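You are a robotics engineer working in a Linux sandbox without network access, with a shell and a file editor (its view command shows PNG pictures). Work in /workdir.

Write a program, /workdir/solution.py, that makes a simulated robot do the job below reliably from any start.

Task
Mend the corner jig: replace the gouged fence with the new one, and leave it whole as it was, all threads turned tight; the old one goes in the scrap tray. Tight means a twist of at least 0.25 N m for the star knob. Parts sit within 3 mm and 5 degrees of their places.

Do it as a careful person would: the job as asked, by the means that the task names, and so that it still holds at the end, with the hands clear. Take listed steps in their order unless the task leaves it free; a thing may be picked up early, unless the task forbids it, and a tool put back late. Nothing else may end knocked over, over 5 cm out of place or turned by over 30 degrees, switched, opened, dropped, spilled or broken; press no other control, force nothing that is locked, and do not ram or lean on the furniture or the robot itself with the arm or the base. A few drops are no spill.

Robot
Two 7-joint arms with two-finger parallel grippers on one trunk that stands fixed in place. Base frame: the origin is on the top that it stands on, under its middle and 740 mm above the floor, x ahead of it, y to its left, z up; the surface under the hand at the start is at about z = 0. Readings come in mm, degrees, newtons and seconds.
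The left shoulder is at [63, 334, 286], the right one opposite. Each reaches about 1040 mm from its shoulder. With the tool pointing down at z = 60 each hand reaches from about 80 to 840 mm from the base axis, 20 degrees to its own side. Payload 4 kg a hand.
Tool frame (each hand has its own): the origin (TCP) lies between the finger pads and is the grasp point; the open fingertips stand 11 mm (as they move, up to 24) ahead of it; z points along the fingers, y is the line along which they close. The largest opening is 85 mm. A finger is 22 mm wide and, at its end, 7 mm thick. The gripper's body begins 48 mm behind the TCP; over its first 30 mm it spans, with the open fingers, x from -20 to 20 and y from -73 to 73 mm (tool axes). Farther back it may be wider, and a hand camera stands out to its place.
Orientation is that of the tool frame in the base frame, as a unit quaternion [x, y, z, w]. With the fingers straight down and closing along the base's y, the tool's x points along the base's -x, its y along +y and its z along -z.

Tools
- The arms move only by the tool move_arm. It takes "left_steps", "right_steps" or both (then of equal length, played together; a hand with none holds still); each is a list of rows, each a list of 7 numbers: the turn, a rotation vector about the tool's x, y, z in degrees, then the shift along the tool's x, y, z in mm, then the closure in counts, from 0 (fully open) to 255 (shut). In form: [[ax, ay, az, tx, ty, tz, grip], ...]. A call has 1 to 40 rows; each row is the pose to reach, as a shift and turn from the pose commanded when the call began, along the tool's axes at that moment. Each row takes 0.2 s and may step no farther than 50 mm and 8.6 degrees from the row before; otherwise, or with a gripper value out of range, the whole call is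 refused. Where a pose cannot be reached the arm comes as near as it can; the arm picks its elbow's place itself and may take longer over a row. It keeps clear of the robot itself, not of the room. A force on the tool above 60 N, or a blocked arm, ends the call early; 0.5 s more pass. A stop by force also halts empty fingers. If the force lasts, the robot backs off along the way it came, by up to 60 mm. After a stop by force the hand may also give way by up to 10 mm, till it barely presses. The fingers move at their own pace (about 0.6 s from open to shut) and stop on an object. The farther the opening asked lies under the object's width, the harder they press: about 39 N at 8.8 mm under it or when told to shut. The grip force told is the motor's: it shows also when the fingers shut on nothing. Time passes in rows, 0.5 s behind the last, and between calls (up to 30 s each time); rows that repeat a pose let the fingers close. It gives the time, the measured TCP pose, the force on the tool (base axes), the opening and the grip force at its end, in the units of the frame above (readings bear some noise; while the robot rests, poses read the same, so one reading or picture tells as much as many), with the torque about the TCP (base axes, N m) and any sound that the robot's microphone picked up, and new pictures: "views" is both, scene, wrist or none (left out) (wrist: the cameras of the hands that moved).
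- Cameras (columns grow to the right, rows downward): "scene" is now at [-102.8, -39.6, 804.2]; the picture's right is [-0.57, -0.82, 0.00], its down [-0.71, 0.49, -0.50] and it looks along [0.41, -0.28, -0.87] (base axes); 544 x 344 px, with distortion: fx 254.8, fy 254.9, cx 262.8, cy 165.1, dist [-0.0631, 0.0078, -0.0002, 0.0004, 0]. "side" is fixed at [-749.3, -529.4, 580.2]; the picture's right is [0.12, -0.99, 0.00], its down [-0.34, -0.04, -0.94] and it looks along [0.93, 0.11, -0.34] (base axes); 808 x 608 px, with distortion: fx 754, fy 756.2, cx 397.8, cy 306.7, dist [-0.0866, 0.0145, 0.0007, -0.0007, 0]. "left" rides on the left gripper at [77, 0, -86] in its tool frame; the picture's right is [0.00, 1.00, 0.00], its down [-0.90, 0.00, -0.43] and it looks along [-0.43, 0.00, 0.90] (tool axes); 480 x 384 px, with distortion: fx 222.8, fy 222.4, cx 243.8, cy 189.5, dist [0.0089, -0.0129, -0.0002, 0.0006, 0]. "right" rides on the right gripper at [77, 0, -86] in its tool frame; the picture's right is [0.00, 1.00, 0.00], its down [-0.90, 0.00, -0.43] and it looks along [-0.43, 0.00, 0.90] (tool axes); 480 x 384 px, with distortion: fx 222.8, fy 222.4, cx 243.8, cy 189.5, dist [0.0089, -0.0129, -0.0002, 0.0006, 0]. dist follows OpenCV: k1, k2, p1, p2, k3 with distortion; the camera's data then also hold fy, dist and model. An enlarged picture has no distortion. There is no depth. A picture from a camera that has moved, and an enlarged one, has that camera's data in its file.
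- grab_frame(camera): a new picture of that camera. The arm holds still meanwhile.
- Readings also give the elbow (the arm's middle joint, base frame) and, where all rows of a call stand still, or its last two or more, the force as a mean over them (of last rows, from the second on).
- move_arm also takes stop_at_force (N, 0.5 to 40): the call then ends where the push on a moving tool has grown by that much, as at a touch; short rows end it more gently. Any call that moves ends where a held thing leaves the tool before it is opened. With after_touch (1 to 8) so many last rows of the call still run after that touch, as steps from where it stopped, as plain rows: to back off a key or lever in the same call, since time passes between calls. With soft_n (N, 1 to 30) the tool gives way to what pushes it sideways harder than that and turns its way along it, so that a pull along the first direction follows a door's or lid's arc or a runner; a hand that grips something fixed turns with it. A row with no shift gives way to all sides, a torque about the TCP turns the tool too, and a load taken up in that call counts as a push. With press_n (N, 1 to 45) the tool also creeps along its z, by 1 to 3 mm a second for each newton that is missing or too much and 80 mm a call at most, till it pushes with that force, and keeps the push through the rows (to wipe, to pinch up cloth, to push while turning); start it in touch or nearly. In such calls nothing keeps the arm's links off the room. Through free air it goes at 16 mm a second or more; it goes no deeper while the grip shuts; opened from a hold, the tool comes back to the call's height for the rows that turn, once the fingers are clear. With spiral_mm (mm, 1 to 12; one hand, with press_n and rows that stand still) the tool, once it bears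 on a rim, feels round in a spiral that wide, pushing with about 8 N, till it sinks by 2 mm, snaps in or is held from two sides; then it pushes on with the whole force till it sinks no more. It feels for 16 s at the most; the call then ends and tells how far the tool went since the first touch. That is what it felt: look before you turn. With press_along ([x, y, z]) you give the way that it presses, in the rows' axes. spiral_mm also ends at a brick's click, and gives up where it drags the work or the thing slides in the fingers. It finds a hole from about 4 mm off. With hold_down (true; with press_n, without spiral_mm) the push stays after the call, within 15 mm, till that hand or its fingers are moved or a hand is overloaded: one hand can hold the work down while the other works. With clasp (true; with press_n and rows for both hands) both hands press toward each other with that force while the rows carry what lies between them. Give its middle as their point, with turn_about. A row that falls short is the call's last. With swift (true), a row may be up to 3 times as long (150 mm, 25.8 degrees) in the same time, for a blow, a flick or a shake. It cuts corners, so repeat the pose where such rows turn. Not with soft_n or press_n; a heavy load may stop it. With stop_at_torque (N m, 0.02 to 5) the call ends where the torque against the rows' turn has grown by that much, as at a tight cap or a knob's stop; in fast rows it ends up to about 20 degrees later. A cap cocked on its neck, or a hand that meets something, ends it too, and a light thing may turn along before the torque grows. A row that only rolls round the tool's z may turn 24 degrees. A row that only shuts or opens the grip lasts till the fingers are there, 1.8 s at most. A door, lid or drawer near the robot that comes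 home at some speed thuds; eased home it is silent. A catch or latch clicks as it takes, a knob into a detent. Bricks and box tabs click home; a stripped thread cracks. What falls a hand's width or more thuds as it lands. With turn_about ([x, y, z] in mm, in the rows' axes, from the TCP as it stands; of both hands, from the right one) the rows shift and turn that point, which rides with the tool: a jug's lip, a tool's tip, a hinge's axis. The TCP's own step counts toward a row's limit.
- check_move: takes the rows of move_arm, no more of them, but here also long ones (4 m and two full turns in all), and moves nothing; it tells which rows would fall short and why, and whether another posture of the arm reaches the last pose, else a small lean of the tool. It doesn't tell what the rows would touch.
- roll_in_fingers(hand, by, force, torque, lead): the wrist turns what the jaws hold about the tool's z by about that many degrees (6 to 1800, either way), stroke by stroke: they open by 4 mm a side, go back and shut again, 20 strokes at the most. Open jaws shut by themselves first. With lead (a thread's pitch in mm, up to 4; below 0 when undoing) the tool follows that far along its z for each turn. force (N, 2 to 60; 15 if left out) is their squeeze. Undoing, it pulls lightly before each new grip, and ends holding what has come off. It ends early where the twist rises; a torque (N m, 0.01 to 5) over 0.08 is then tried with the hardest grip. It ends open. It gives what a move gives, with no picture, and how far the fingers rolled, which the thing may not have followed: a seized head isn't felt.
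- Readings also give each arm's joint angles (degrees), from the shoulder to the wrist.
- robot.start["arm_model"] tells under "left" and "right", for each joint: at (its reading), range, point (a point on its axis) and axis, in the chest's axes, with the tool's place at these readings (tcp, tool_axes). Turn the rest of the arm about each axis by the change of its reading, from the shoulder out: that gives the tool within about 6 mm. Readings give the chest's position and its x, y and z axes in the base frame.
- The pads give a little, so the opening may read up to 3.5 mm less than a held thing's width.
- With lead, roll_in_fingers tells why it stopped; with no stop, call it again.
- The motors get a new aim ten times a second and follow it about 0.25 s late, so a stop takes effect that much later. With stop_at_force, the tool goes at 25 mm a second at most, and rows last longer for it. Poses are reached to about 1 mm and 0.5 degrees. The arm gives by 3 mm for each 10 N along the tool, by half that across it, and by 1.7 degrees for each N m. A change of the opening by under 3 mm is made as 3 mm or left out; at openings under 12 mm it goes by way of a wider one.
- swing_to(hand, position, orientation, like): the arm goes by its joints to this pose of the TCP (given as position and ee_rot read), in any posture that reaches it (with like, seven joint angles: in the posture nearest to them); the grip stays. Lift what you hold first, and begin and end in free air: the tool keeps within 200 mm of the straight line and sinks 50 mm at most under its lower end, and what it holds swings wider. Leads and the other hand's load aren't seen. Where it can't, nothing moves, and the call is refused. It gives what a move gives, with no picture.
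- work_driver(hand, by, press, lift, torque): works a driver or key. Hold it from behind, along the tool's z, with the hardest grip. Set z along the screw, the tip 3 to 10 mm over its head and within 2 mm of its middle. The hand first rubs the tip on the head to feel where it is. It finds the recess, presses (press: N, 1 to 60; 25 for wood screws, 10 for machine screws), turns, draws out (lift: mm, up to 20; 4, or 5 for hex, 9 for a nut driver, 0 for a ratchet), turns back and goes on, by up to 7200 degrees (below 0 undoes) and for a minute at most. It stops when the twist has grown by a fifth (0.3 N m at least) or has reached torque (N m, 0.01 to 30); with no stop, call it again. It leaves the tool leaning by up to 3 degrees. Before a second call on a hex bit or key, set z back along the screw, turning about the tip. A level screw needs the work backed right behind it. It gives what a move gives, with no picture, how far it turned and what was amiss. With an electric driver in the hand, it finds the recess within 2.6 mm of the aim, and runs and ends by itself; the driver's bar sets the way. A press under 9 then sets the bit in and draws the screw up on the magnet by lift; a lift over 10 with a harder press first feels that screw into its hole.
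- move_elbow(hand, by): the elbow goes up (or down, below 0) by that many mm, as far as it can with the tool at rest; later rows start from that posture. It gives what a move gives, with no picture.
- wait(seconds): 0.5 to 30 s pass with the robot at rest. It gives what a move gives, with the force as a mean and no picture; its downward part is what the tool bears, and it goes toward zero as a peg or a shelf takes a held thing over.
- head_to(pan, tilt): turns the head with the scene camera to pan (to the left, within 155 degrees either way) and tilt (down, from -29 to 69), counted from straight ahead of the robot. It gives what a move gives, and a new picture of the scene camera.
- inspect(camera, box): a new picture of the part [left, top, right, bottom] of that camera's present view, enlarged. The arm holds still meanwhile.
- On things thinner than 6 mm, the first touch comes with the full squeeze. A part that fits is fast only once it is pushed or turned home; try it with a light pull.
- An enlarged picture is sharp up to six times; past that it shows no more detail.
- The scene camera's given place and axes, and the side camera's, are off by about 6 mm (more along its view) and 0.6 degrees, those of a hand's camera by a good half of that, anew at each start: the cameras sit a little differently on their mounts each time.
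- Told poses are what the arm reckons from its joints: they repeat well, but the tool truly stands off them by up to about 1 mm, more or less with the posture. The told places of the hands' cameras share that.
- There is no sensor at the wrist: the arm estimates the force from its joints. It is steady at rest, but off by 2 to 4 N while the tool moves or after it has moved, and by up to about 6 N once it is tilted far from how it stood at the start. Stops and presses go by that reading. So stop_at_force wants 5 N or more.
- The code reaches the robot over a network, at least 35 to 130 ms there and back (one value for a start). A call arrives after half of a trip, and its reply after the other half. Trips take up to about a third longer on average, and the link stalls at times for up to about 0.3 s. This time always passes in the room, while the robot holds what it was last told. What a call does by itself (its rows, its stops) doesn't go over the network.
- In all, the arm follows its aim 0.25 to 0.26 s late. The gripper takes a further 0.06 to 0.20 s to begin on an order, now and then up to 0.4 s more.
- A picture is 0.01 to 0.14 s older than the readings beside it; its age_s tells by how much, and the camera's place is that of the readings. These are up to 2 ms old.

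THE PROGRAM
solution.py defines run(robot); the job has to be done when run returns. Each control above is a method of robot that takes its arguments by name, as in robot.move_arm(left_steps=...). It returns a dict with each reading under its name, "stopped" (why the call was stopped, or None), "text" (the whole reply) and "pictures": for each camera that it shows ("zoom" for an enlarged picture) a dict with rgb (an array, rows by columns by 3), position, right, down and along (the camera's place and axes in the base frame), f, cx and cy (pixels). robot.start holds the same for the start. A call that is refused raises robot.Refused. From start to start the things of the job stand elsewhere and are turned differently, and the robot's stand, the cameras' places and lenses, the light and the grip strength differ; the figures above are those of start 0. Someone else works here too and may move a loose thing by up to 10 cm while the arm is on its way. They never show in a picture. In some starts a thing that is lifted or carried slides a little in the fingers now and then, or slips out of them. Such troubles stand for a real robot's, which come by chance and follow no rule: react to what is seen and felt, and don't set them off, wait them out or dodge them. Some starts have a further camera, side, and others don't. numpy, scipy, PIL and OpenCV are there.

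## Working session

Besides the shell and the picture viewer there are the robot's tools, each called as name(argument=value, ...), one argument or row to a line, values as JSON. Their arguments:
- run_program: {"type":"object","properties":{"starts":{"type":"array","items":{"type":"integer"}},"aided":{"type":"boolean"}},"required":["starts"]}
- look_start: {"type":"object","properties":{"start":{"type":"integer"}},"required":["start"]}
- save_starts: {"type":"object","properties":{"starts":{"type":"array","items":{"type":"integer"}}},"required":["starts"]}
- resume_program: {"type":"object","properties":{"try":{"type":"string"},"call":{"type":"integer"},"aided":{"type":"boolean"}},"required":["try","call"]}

Start 0 reads:
time: 0.0
left_position: [543.4, -8.3, 344.7]
left_ee_rot: [0.0, 1.0, 0.0, 0.0]
left_wrist_force: [-0.1, 0.0, 0.0]
left_torque: [0.0, 0.0, -0.02]
left_gripper_width: 85.3
left_finger_force: 0.0
left_joint angles: [34.7, 41.8, -0.6, 38.2, 0.4, 99.9, 145.0]
left_elbow: [293.9, 175.2, 600.1]
right_position: [449.0, -468.5, 248.4]
right_ee_rot: [0.002, 1.0, 0.0, 0.001]
right_wrist_force: [0.0, 0.0, 0.1]
right_torque: [0.01, 0.02, 0.01]
right_gripper_width: 85.3
right_finger_force: 0.0
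right_joint angles: [15.6, 21.4, 48.9, 98.2, -17.3, 68.2, -142.3]
right_elbow: [213.9, -294.9, 676.1]
chest position: [0.0, 0.2, 285.9]
chest axes: [[1.0, 0.0, 0.0], [0.0, 1.0, 0.0], [0.0, 0.0, 1.0]]
head pan, tilt: [-34.7, 60.0]
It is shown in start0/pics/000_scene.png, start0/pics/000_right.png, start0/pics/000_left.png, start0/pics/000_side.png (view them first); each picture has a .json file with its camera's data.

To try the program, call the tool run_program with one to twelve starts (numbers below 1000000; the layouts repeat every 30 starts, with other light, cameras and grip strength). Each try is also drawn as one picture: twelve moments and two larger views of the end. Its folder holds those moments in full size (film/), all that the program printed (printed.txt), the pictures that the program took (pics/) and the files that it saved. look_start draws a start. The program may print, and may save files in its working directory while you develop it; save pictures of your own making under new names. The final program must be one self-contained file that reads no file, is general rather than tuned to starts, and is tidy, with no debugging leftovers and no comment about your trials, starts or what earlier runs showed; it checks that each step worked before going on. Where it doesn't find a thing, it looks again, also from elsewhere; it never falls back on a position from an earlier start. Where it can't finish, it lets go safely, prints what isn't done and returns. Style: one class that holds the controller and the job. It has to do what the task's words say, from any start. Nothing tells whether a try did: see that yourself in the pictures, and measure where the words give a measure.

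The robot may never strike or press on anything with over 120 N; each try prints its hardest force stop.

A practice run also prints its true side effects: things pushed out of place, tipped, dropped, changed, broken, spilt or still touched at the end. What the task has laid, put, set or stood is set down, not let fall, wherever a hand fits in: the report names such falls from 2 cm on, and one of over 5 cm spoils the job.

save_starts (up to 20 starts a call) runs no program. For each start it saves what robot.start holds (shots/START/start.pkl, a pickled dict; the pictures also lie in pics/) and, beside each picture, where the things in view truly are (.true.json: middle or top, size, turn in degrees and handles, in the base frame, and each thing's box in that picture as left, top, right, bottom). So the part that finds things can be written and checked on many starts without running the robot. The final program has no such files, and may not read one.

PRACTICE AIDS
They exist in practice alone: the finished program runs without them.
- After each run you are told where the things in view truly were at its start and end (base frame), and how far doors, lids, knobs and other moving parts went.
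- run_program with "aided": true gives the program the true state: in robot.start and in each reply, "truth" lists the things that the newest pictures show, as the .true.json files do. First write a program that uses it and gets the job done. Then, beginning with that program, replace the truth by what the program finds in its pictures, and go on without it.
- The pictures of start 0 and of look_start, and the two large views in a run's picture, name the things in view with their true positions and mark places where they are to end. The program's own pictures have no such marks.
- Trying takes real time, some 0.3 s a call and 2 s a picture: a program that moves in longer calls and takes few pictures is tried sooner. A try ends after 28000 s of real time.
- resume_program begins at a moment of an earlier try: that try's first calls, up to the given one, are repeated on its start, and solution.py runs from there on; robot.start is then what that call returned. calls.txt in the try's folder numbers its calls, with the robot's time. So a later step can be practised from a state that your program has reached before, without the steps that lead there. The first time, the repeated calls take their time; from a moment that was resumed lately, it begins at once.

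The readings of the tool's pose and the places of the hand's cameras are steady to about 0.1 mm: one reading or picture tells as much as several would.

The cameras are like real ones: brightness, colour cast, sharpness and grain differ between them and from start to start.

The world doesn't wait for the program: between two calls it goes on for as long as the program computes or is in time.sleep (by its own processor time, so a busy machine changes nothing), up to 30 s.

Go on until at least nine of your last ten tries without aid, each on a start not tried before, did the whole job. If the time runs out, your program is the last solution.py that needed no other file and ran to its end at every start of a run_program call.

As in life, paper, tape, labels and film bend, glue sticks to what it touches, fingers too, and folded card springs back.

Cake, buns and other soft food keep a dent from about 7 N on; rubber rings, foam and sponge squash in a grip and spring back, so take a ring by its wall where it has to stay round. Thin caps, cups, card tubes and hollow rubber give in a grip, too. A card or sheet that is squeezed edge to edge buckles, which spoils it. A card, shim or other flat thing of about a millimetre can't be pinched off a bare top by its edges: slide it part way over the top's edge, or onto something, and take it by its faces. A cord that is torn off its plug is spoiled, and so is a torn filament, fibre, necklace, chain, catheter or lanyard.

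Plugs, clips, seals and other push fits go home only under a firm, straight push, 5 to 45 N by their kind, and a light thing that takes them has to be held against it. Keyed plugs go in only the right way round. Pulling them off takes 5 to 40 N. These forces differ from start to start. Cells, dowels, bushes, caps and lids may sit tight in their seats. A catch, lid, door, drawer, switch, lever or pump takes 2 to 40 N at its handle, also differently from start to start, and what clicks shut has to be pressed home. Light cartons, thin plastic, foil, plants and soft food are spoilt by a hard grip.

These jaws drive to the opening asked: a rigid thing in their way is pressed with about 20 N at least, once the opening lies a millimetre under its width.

```bash
cd /workdir; ls -laR . | head -60; cat start0/pics/*.json; nproc; free -g; python3 -V; pip list 2>/dev/null | head -60
```

```text
.:
total 16
drwxr-xr-x  4 agent agent 4096 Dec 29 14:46 .
drwxr-xr-x 22 root  root  4096 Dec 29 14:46 ..
drwxr-xr-x  2 agent agent 4096 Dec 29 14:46 pics
drwxr-xr-x  3 agent agent 4096 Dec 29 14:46 start0

./pics:
total 8
drwxr-xr-x 2 agent agent 4096 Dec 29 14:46 .
drwxr-xr-x 4 agent agent 4096 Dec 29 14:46 ..

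./start0:
total 12
drwxr-xr-x 3 agent agent 4096 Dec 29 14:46 .
drwxr-xr-x 4 agent agent 4096 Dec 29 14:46 ..
drwxr-xr-x 2 agent agent 4096 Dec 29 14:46 pics

./start0/pics:
total 1540
drwxr-xr-x 2 agent agent   4096 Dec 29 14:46 .
drwxr-xr-x 3 agent agent   4096 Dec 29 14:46 ..
-rw-r--r-- 1 agent agent    271 Jan  1  1970 000_left.json
-rw-r--r-- 1 agent agent 270484 Jan  1  1970 000_left.png
-rw-r--r-- 1 agent agent    272 Jan  1  1970 000_right.json
-rw-r--r-- 1 agent agent 291080 Jan  1  1970 000_right.png
-rw-r--r-- 1 agent agent    275 Jan  1  1970 000_scene.json
-rw-r--r-- 1 agent agent 284104 Jan  1  1970 000_scene.png
-rw-r--r-- 1 agent agent    276 Jan  1  1970 000_side.json
-rw-r--r-- 1 agent agent 695180 Jan  1  1970 000_side.png
{"position": [466.9, -8.8, 431.5], "right": [0.0001, 1.0, -0.0005], "down": [0.9029, 0.0001, 0.4298], "along": [0.4298, -0.0005, -0.9029], "f": 222.8, "cx": 243.8, "cy": 189.5, "fy": 222.4, "dist": [0.0089, -0.0129, -0.0002, 0.0006, 0], "model": "radial", "age_s": 0.043}{"position": [372.1, -467.9, 334.4], "right": [0.003, 1.0, -0.0001], "down": [0.902, -0.0027, 0.4318], "along": [0.4318, -0.0014, -0.9021], "f": 222.8, "cx": 243.8, "cy": 189.5, "fy": 222.4, "dist": [0.0089, -0.0129, -0.0002, 0.0006, 0], "model": "radial", "age_s": 0.051}{"position": [-102.8, -39.6, 804.2], "right": [-0.5695, -0.822, 0.0], "down": [-0.7121, 0.4934, -0.4995], "along": [0.4106, -0.2844, -0.8663], "f": 254.8, "cx": 262.8, "cy": 165.1, "fy": 254.9, "dist": [-0.0631, 0.0078, -0.0002, 0.0004, 0], "model": "radial", "age_s": 0.049}{"position": [-749.3, -529.4, 580.2], "right": [0.1189, -0.9929, 0.0], "down": [-0.3379, -0.0405, -0.9403], "along": [0.9336, 0.1118, -0.3404], "f": 754.0, "cx": 397.8, "cy": 306.7, "fy": 756.2, "dist": [-0.0866, 0.0145, 0.0007, -0.0007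, 0], "model": "radial", "age_s": 0.044}2
               total        used        free      shared  buff/cache   available
Mem:               3           0           3           0           0           3
Swap:              0           0           0
Python 3.13.15
```

View /workdir/start0/pics/000_scene.png

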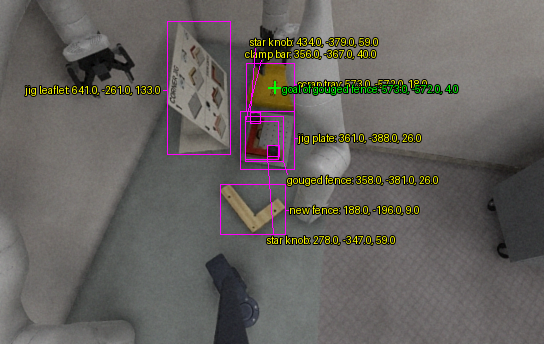

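View /workdir/start0/pics/000_right.png

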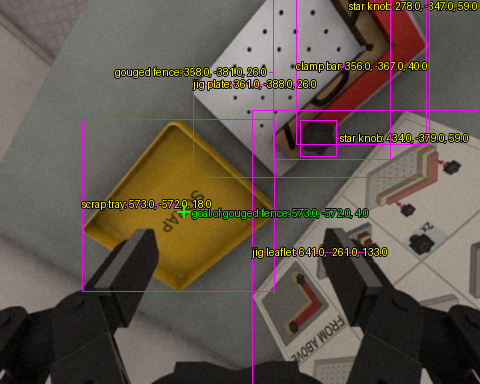

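View /workdir/start0/pics/000_left.png

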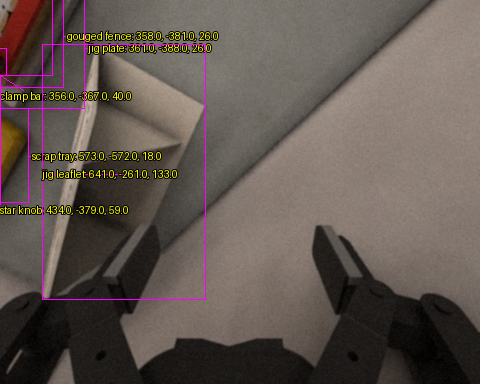

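View /workdir/start0/pics/000_side.png

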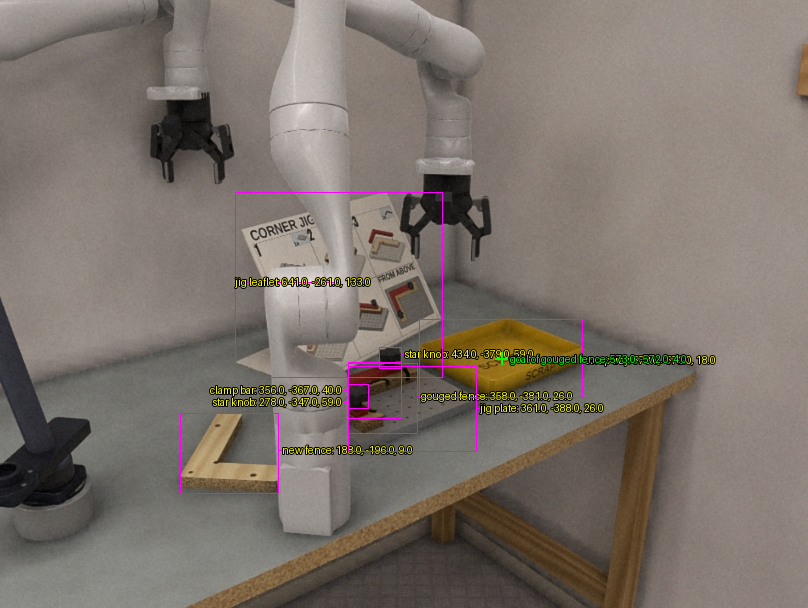

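save_starts(
  starts=[0,1,2,3,4,5,6,7,8,9,10,11,12,13,14,15,16,17,18,19],
)

```text
shots/0: start.pkl, pics/000_scene.true.json, pics/000_right.true.json, pics/000_left.true.json, pics/000_side.true.json
shots/1: start.pkl, pics/000_scene.true.json, pics/000_right.true.json, pics/000_left.true.json, pics/000_side.true.json
shots/2: start.pkl, pics/000_scene.true.json, pics/000_right.true.json, pics/000_left.true.json, pics/000_side.true.json
shots/3: start.pkl, pics/000_scene.true.json, pics/000_right.true.json, pics/000_left.true.json, pics/000_side.true.json
shots/4: start.pkl, pics/000_scene.true.json, pics/000_right.true.json, pics/000_left.true.json, pics/000_side.true.json
shots/5: start.pkl, pics/000_scene.true.json, pics/000_right.true.json, pics/000_left.true.json, pics/000_side.true.json
shots/6: start.pkl, pics/000_scene.true.json, pics/000_right.true.json, pics/000_left.true.json, pics/000_side.true.json
shots/7: start.pkl, pics/000_scene.true.json, pics/000_right.true.json, pics/000_left.true.json, pics/000_side.true.json
shots/8: start.pkl, pics/000_scene.true.json, pics/000_right.true.json, pics/000_left.true.json, pics/000_side.true.json
shots/9: start.pkl, pics/000_scene.true.json, pics/000_right.true.json, pics/000_left.true.json, pics/000_side.true.json
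shots/10: start.pkl, pics/000_scene.true.json, pics/000_right.true.json, pics/000_left.true.json, pics/000_side.true.json
shots/11: start.pkl, pics/000_scene.true.json, pics/000_right.true.json, pics/000_left.true.json, pics/000_side.true.json
shots/12: start.pkl, pics/000_scene.true.json, pics/000_right.true.json, pics/000_left.true.json, pics/000_side.true.json
shots/13: start.pkl, pics/000_scene.true.json, pics/000_right.true.json, pics/000_left.true.json, pics/000_side.true.json
shots/14: start.pkl, pics/000_scene.true.json, pics/000_right.true.json, pics/000_left.true.json, pics/000_side.true.json
shots/15: start.pkl, pics/000_scene.true.json, pics/000_right.true.json, pics/000_left.true.json, pics/000_side.true.json
shots/16: start.pkl, pics/000_scene.true.json, pics/000_right.true.json, pics/000_left.true.json, pics/000_side.true.json
shots/17: start.pkl, pics/000_scene.true.json, pics/000_right.true.json, pics/000_left.true.json, pics/000_side.true.json
shots/18: start.pkl, pics/000_scene.true.json, pics/000_right.true.json, pics/000_left.true.json, pics/000_side.true.json
shots/19: start.pkl, pics/000_scene.true.json, pics/000_right.true.json, pics/000_left.true.json, pics/000_side.true.json
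```

```bash
cd /workdir; python3 -c "
import numpy, scipy, PIL, cv2
print(numpy.__version__, scipy.__version__, PIL.__version__, cv2.__version__)
"; python3 -c "import matplotlib" ; python3 -c "import skimage"; python3 -c "import sklearn"; python3 -c "import torch"; which gcc g++
```

```text
2.3.5 1.16.1 12.3.0 4.12.0Traceback (most recent call last):
  File "<string>", line 1, in <module>
    import matplotlib
ModuleNotFoundError: No module named 'matplotlib'
Traceback (most recent call last):
  File "<string>", line 1, in <module>
    import skimage
ModuleNotFoundError: No module named 'skimage'
Traceback (most recent call last):
  File "<string>", line 1, in <module>
    import sklearn
ModuleNotFoundError: No module named 'sklearn'
Traceback (most recent call last):
  File "<string>", line 1, in <module>
    import torch
ModuleNotFoundError: No module named 'torch'
which: no gcc in (/usr/local/sbin:/usr/local/bin:/usr/sbin:/usr/bin:/sbin:/bin)
which: no g++ in (/usr/local/sbin:/usr/local/bin:/usr/sbin:/usr/bin:/sbin:/bin)
```

save_starts(
  starts=[20,21,22,23,24,25,26,27,28,29,30,31,32,33,34,35,36,37,38,39],
)

```text
shots/20: start.pkl, pics/000_scene.true.json, pics/000_right.true.json, pics/000_left.true.json, pics/000_side.true.json
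shots/21: start.pkl, pics/000_scene.true.json, pics/000_right.true.json, pics/000_left.true.json, pics/000_side.true.json
shots/22: start.pkl, pics/000_scene.true.json, pics/000_right.true.json, pics/000_left.true.json, pics/000_side.true.json
shots/23: start.pkl, pics/000_scene.true.json, pics/000_right.true.json, pics/000_left.true.json, pics/000_side.true.json
shots/24: start.pkl, pics/000_scene.true.json, pics/000_right.true.json, pics/000_left.true.json, pics/000_side.true.json
shots/25: start.pkl, pics/000_scene.true.json, pics/000_right.true.json, pics/000_left.true.json, pics/000_side.true.json
shots/26: start.pkl, pics/000_scene.true.json, pics/000_right.true.json, pics/000_left.true.json, pics/000_side.true.json
shots/27: start.pkl, pics/000_scene.true.json, pics/000_right.true.json, pics/000_left.true.json, pics/000_side.true.json
shots/28: start.pkl, pics/000_scene.true.json, pics/000_right.true.json, pics/000_left.true.json, pics/000_side.true.json
shots/29: start.pkl, pics/000_scene.true.json, pics/000_right.true.json, pics/000_left.true.json, pics/000_side.true.json
shots/30: start.pkl, pics/000_scene.true.json, pics/000_right.true.json, pics/000_left.true.json, pics/000_side.true.json
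shots/31: start.pkl, pics/000_scene.true.json, pics/000_right.true.json, pics/000_left.true.json, pics/000_side.true.json
shots/32: start.pkl, pics/000_scene.true.json, pics/000_right.true.json, pics/000_left.true.json, pics/000_side.true.json
shots/33: start.pkl, pics/000_scene.true.json, pics/000_right.true.json, pics/000_left.true.json, pics/000_side.true.json
shots/34: start.pkl, pics/000_scene.true.json, pics/000_right.true.json, pics/000_left.true.json, pics/000_side.true.json
shots/35: start.pkl, pics/000_scene.true.json, pics/000_right.true.json, pics/000_left.true.json, pics/000_side.true.json
shots/36: start.pkl, pics/000_scene.true.json, pics/000_right.true.json, pics/000_left.true.json, pics/000_side.true.json
shots/37: start.pkl, pics/000_scene.true.json, pics/000_right.true.json, pics/000_left.true.json, pics/000_side.true.json
shots/38: start.pkl, pics/000_scene.true.json, pics/000_right.true.json, pics/000_left.true.json, pics/000_side.true.json
shots/39: start.pkl, pics/000_scene.true.json, pics/000_right.true.json, pics/000_left.true.json, pics/000_side.true.json
```

```bash
cd /workdir; ls -R shots/0; cat shots/0/pics/000_scene.true.json; echo; python3 -c "
import pickle, pprint
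s=pickle.load(open('shots/0/start.pkl','rb'))
for k,v in s.items():
    if k=='pictures':
        for c,p in v.items():
            print(c,{a:(b.shape if hasattr(b,'shape') else b) for a,b in p.items()})
    else:
        print(k, ':', v)
"
```

```text
shots/0:
pics
start.pkl

shots/0/pics:
000_left.json
000_left.png
000_left.true.json
000_right.json
000_right.png
000_right.true.json
000_scene.json
000_scene.png
000_scene.true.json
000_side.json
000_side.png
000_side.true.json
{"time_s": 0.0, "things": [{"name": "new fence", "centre": [188.0, -196.0, 9.0], "size": [185.0, 135.0, 18.0], "yaw": 3.0, "tilt": 0, "foot_top_z": [0.0, 18.0], "box": [220, 184, 285, 234]}, {"name": "clamp bar", "centre": [356.0, -367.0, 40.0], "size": [162.0, 117.0, 10.0], "yaw": -45.0, "tilt": 0, "foot_top_z": [35.0, 45.0], "box": [245, 121, 278, 159]}, {"name": "star knob", "centre": [434.0, -379.0, 59.0], "size": [40.0, 35.0, 28.0], "yaw": -45.0, "tilt": 0, "foot_top_z": [45.0, 73.0], "box": [250, 112, 260, 123]}, {"name": "star knob", "centre": [278.0, -347.0, 59.0], "size": [40.0, 35.0, 28.0], "yaw": -45.0, "tilt": 0, "foot_top_z": [45.0, 73.0], "box": [267, 145, 279, 156]}, {"name": "gouged fence", "centre": [358.0, -381.0, 26.0], "size": [185.0, 135.0, 18.0], "yaw": -45.0, "tilt": 0, "foot_top_z": [17.0, 35.0], "box": [245, 116, 283, 161]}, {"name": "scrap tray", "top": [573.0, -572.0, 4.0], "size": [236.0, 192.0], "yaw": -45.0}, {"name": "jig plate", "centre": [361.0, -388.0, 26.0], "size": [240.0, 170.0, 52.0], "yaw": -45.0, "tilt": 0, "foot_top_z": [0.0, 52.0], "box": [240, 111, 294, 169]}, {"name": "scrap tray", "centre": [573.0, -572.0, 18.0], "size": [245.0, 200.0, 35.0], "yaw": -45.0, "tilt": 0, "foot_top_z": [0.0, 35.0], "box": [246, 63, 294, 111]}, {"name": "jig leaflet", "centre":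 [641.0, -261.0, 133.0], "size": [420.0, 193.0, 265.0], "yaw": -29.0, "tilt": 0, "foot_top_z": [0.0, 265.0], "box": [167, 21, 230, 154]}]}
stopped : None
text : time: 0.0
left_position: [543.4, -8.3, 344.7]
left_ee_rot: [0.0, 1.0, 0.0, 0.0]
left_wrist_force: [-0.1, 0.0, 0.0]
left_torque: [0.0, 0.0, -0.02]
left_gripper_width: 85.3
left_finger_force: 0.0
left_joint angles: [34.7, 41.8, -0.6, 38.2, 0.4, 99.9, 145.0]
left_elbow: [293.9, 175.2, 600.1]
right_position: [449.0, -468.5, 248.4]
right_ee_rot: [0.002, 1.0, 0.0, 0.001]
right_wrist_force: [0.0, 0.0, 0.1]
right_torque: [0.01, 0.02, 0.01]
right_gripper_width: 85.3
right_finger_force: 0.0
right_joint angles: [15.6, 21.4, 48.9, 98.2, -17.3, 68.2, -142.3]
right_elbow: [213.9, -294.9, 676.1]
chest position: [0.0, 0.2, 285.9]
chest axes: [[1.0, 0.0, 0.0], [0.0, 1.0, 0.0], [0.0, 0.0, 1.0]]
head pan, tilt: [-34.7, 60.0]
time : 0.0
left_position : [543.4, -8.3, 344.7]
left_ee_rot : [0.0, 1.0, 0.0, 0.0]
left_wrist_force : [-0.1, 0.0, 0.0]
left_torque : [0.0, 0.0, -0.02]
left_gripper_width : 85.3
left_finger_force : 0.0
left_joint angles : [34.7, 41.8, -0.6, 38.2, 0.4, 99.9, 145.0]
left_elbow : [293.9, 175.2, 600.1]
right_position : [449.0, -468.5, 248.4]
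right_ee_rot : [0.002, 1.0, 0.0, 0.001]
right_wrist_force : [0.0, 0.0, 0.1]
right_torque : [0.01, 0.02, 0.01]
right_gripper_width : 85.3
right_finger_force : 0.0
right_joint angles : [15.6, 21.4, 48.9, 98.2, -17.3, 68.2, -142.3]
right_elbow : [213.9, -294.9, 676.1]
chest position : [0.0, 0.2, 285.9]
chest axes : [[1.0, 0.0, 0.0], [0.0, 1.0, 0.0], [0.0, 0.0, 1.0]]
head pan, tilt : [-34.7, 60.0]
scene {'position': (3,), 'right': (3,), 'down': (3,), 'along': (3,), 'f': 254.8, 'cx': 262.8, 'cy': 165.1, 'fy': 254.9, 'dist': (5,), 'model': 'radial', 'age_s': 0.049, 'rgb': (344, 544, 3)}
right {'position': (3,), 'right': (3,), 'down': (3,), 'along': (3,), 'f': 222.8, 'cx': 243.8, 'cy': 189.5, 'fy': 222.4, 'dist': (5,), 'model': 'radial', 'age_s': 0.051, 'rgb': (384, 480, 3)}
left {'position': (3,), 'right': (3,), 'down': (3,), 'along': (3,), 'f': 222.8, 'cx': 243.8, 'cy': 189.5, 'fy': 222.4, 'dist': (5,), 'model': 'radial', 'age_s': 0.043, 'rgb': (384, 480, 3)}
side {'position': (3,), 'right': (3,), 'down': (3,), 'along': (3,), 'f': 754.0, 'cx': 397.8, 'cy': 306.7, 'fy': 756.2, 'dist': (5,), 'model': 'radial', 'age_s': 0.044, 'rgb': (608, 808, 3)}
arm_model : {'left': {'at': [34.66, 41.79, -0.61, 38.25, 0.42, 99.95, 144.97], 'range': [[-175.0, 175.0], [-126.0, 126.0], [-175.0, 175.0], [2.0, 145.0], [-175.0, 175.0], [-117.0, 117.0], [-175.0, 175.0]], 'point': [[60.0, 330.0, -128.3], [63.1, 334.4, 0.0], [182.0, 259.9, 156.9], [293.6, 175.0, 313.8], [458.1, 51.9, 349.9], [543.4, -8.1, 368.3], [543.3, -8.3, 200.8]], 'axis': [[0.0, 0.0, -1.0], [0.5687, 0.8226, 0.0], [0.5481, -0.3789, 0.7456], [0.5751, 0.818, -0.0071], [0.8064, -0.5655, 0.1731], [0.5741, 0.8188, 0.0001], [0.0004, -0.0002, -1.0]], 'slides': [False, False, False, False, False, False, False], 'tcp': [543.4, -8.3, 58.8],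 'tool_axes': [[-1.0, 0.0001, -0.0004], [0.0001, 1.0, -0.0002], [0.0004, -0.0002, -1.0]]}, 'right': {'at': [15.6, 21.4, 48.91, 98.19, -17.3, 68.17, -142.33], 'range': [[-175.0, 175.0], [-126.0, 126.0], [-175.0, 175.0], [2.0, 145.0], [-175.0, 175.0], [-117.0, 117.0], [-175.0, 175.0]], 'point': [[60.0, -330.0, -128.3], [61.4, -335.2, 0.0], [137.1, -320.7, 195.9], [214.2, -294.8, 390.0], [370.4, -408.3, 311.2], [448.2, -468.5, 272.0], [448.7, -468.4, 104.5]], 'axis': [[0.0, 0.0, 1.0], [-0.2689, 0.9632, 0.0], [-0.3514, -0.0981, -0.9311], [0.4992, 0.8217, -0.275], [-0.7339, 0.5696, 0.37], [0.6136, 0.7896, 0.0014], [-0.0024, 0.0001, 1.0]], 'slides': [False, False, False, False, False, False, False], 'tcp': [449.1, -468.4, -37.5], 'tool_axes': [[-1.0, 0.0031, -0.0024], [0.0031, 1.0, 0.0], [0.0024, -0.0001, -1.0]]}}
```

```bash
cd /workdir; cat > lst.py <<'E'
import json,glob,pickle
for s in range(40):
    th={}
    for f in glob.glob(f'shots/{s}/pics/*.true.json'):
        for t in json.load(open(f))['things']:
            if 'centre' in t:
                th[(t['name'],tuple(t['centre']))]=t
    st=pickle.load(open(f'shots/{s}/start.pkl','rb'))
    print('==',s,list(st['pictures']),st['left_position'],st['right_position'],st['head pan, tilt'],st['chest position'])
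    for k in sorted(th):
        t=th[k]; print('   ',t['name'],t['centre'],t['size'],t['yaw'])
E
python3 lst.py | head -300
```

```text
== 0 ['scene', 'right', 'left', 'side'] [543.4, -8.3, 344.7] [449.0, -468.5, 248.4] [-34.7, 60.0] [0.0, 0.2, 285.9]
    clamp bar [356.0, -367.0, 40.0] [162.0, 117.0, 10.0] -45.0
    gouged fence [358.0, -381.0, 26.0] [185.0, 135.0, 18.0] -45.0
    jig leaflet [641.0, -261.0, 133.0] [420.0, 193.0, 265.0] -29.0
    jig plate [361.0, -388.0, 26.0] [240.0, 170.0, 52.0] -45.0
    new fence [188.0, -196.0, 9.0] [185.0, 135.0, 18.0] 3.0
    scrap tray [573.0, -572.0, 18.0] [245.0, 200.0, 35.0] -45.0
    star knob [278.0, -347.0, 59.0] [40.0, 35.0, 28.0] -45.0
    star knob [434.0, -379.0, 59.0] [40.0, 35.0, 28.0] -45.0Traceback (most recent call last):
  File "/workdir/lst.py", line 9, in <module>
    print('==',s,list(st['pictures']),st['left_position'],st['right_position'],st['head pan, tilt'],st['chest position'])
                                                                               ~~^^^^^^^^^^^^^^^^^^
KeyError: 'head pan, tilt'
```

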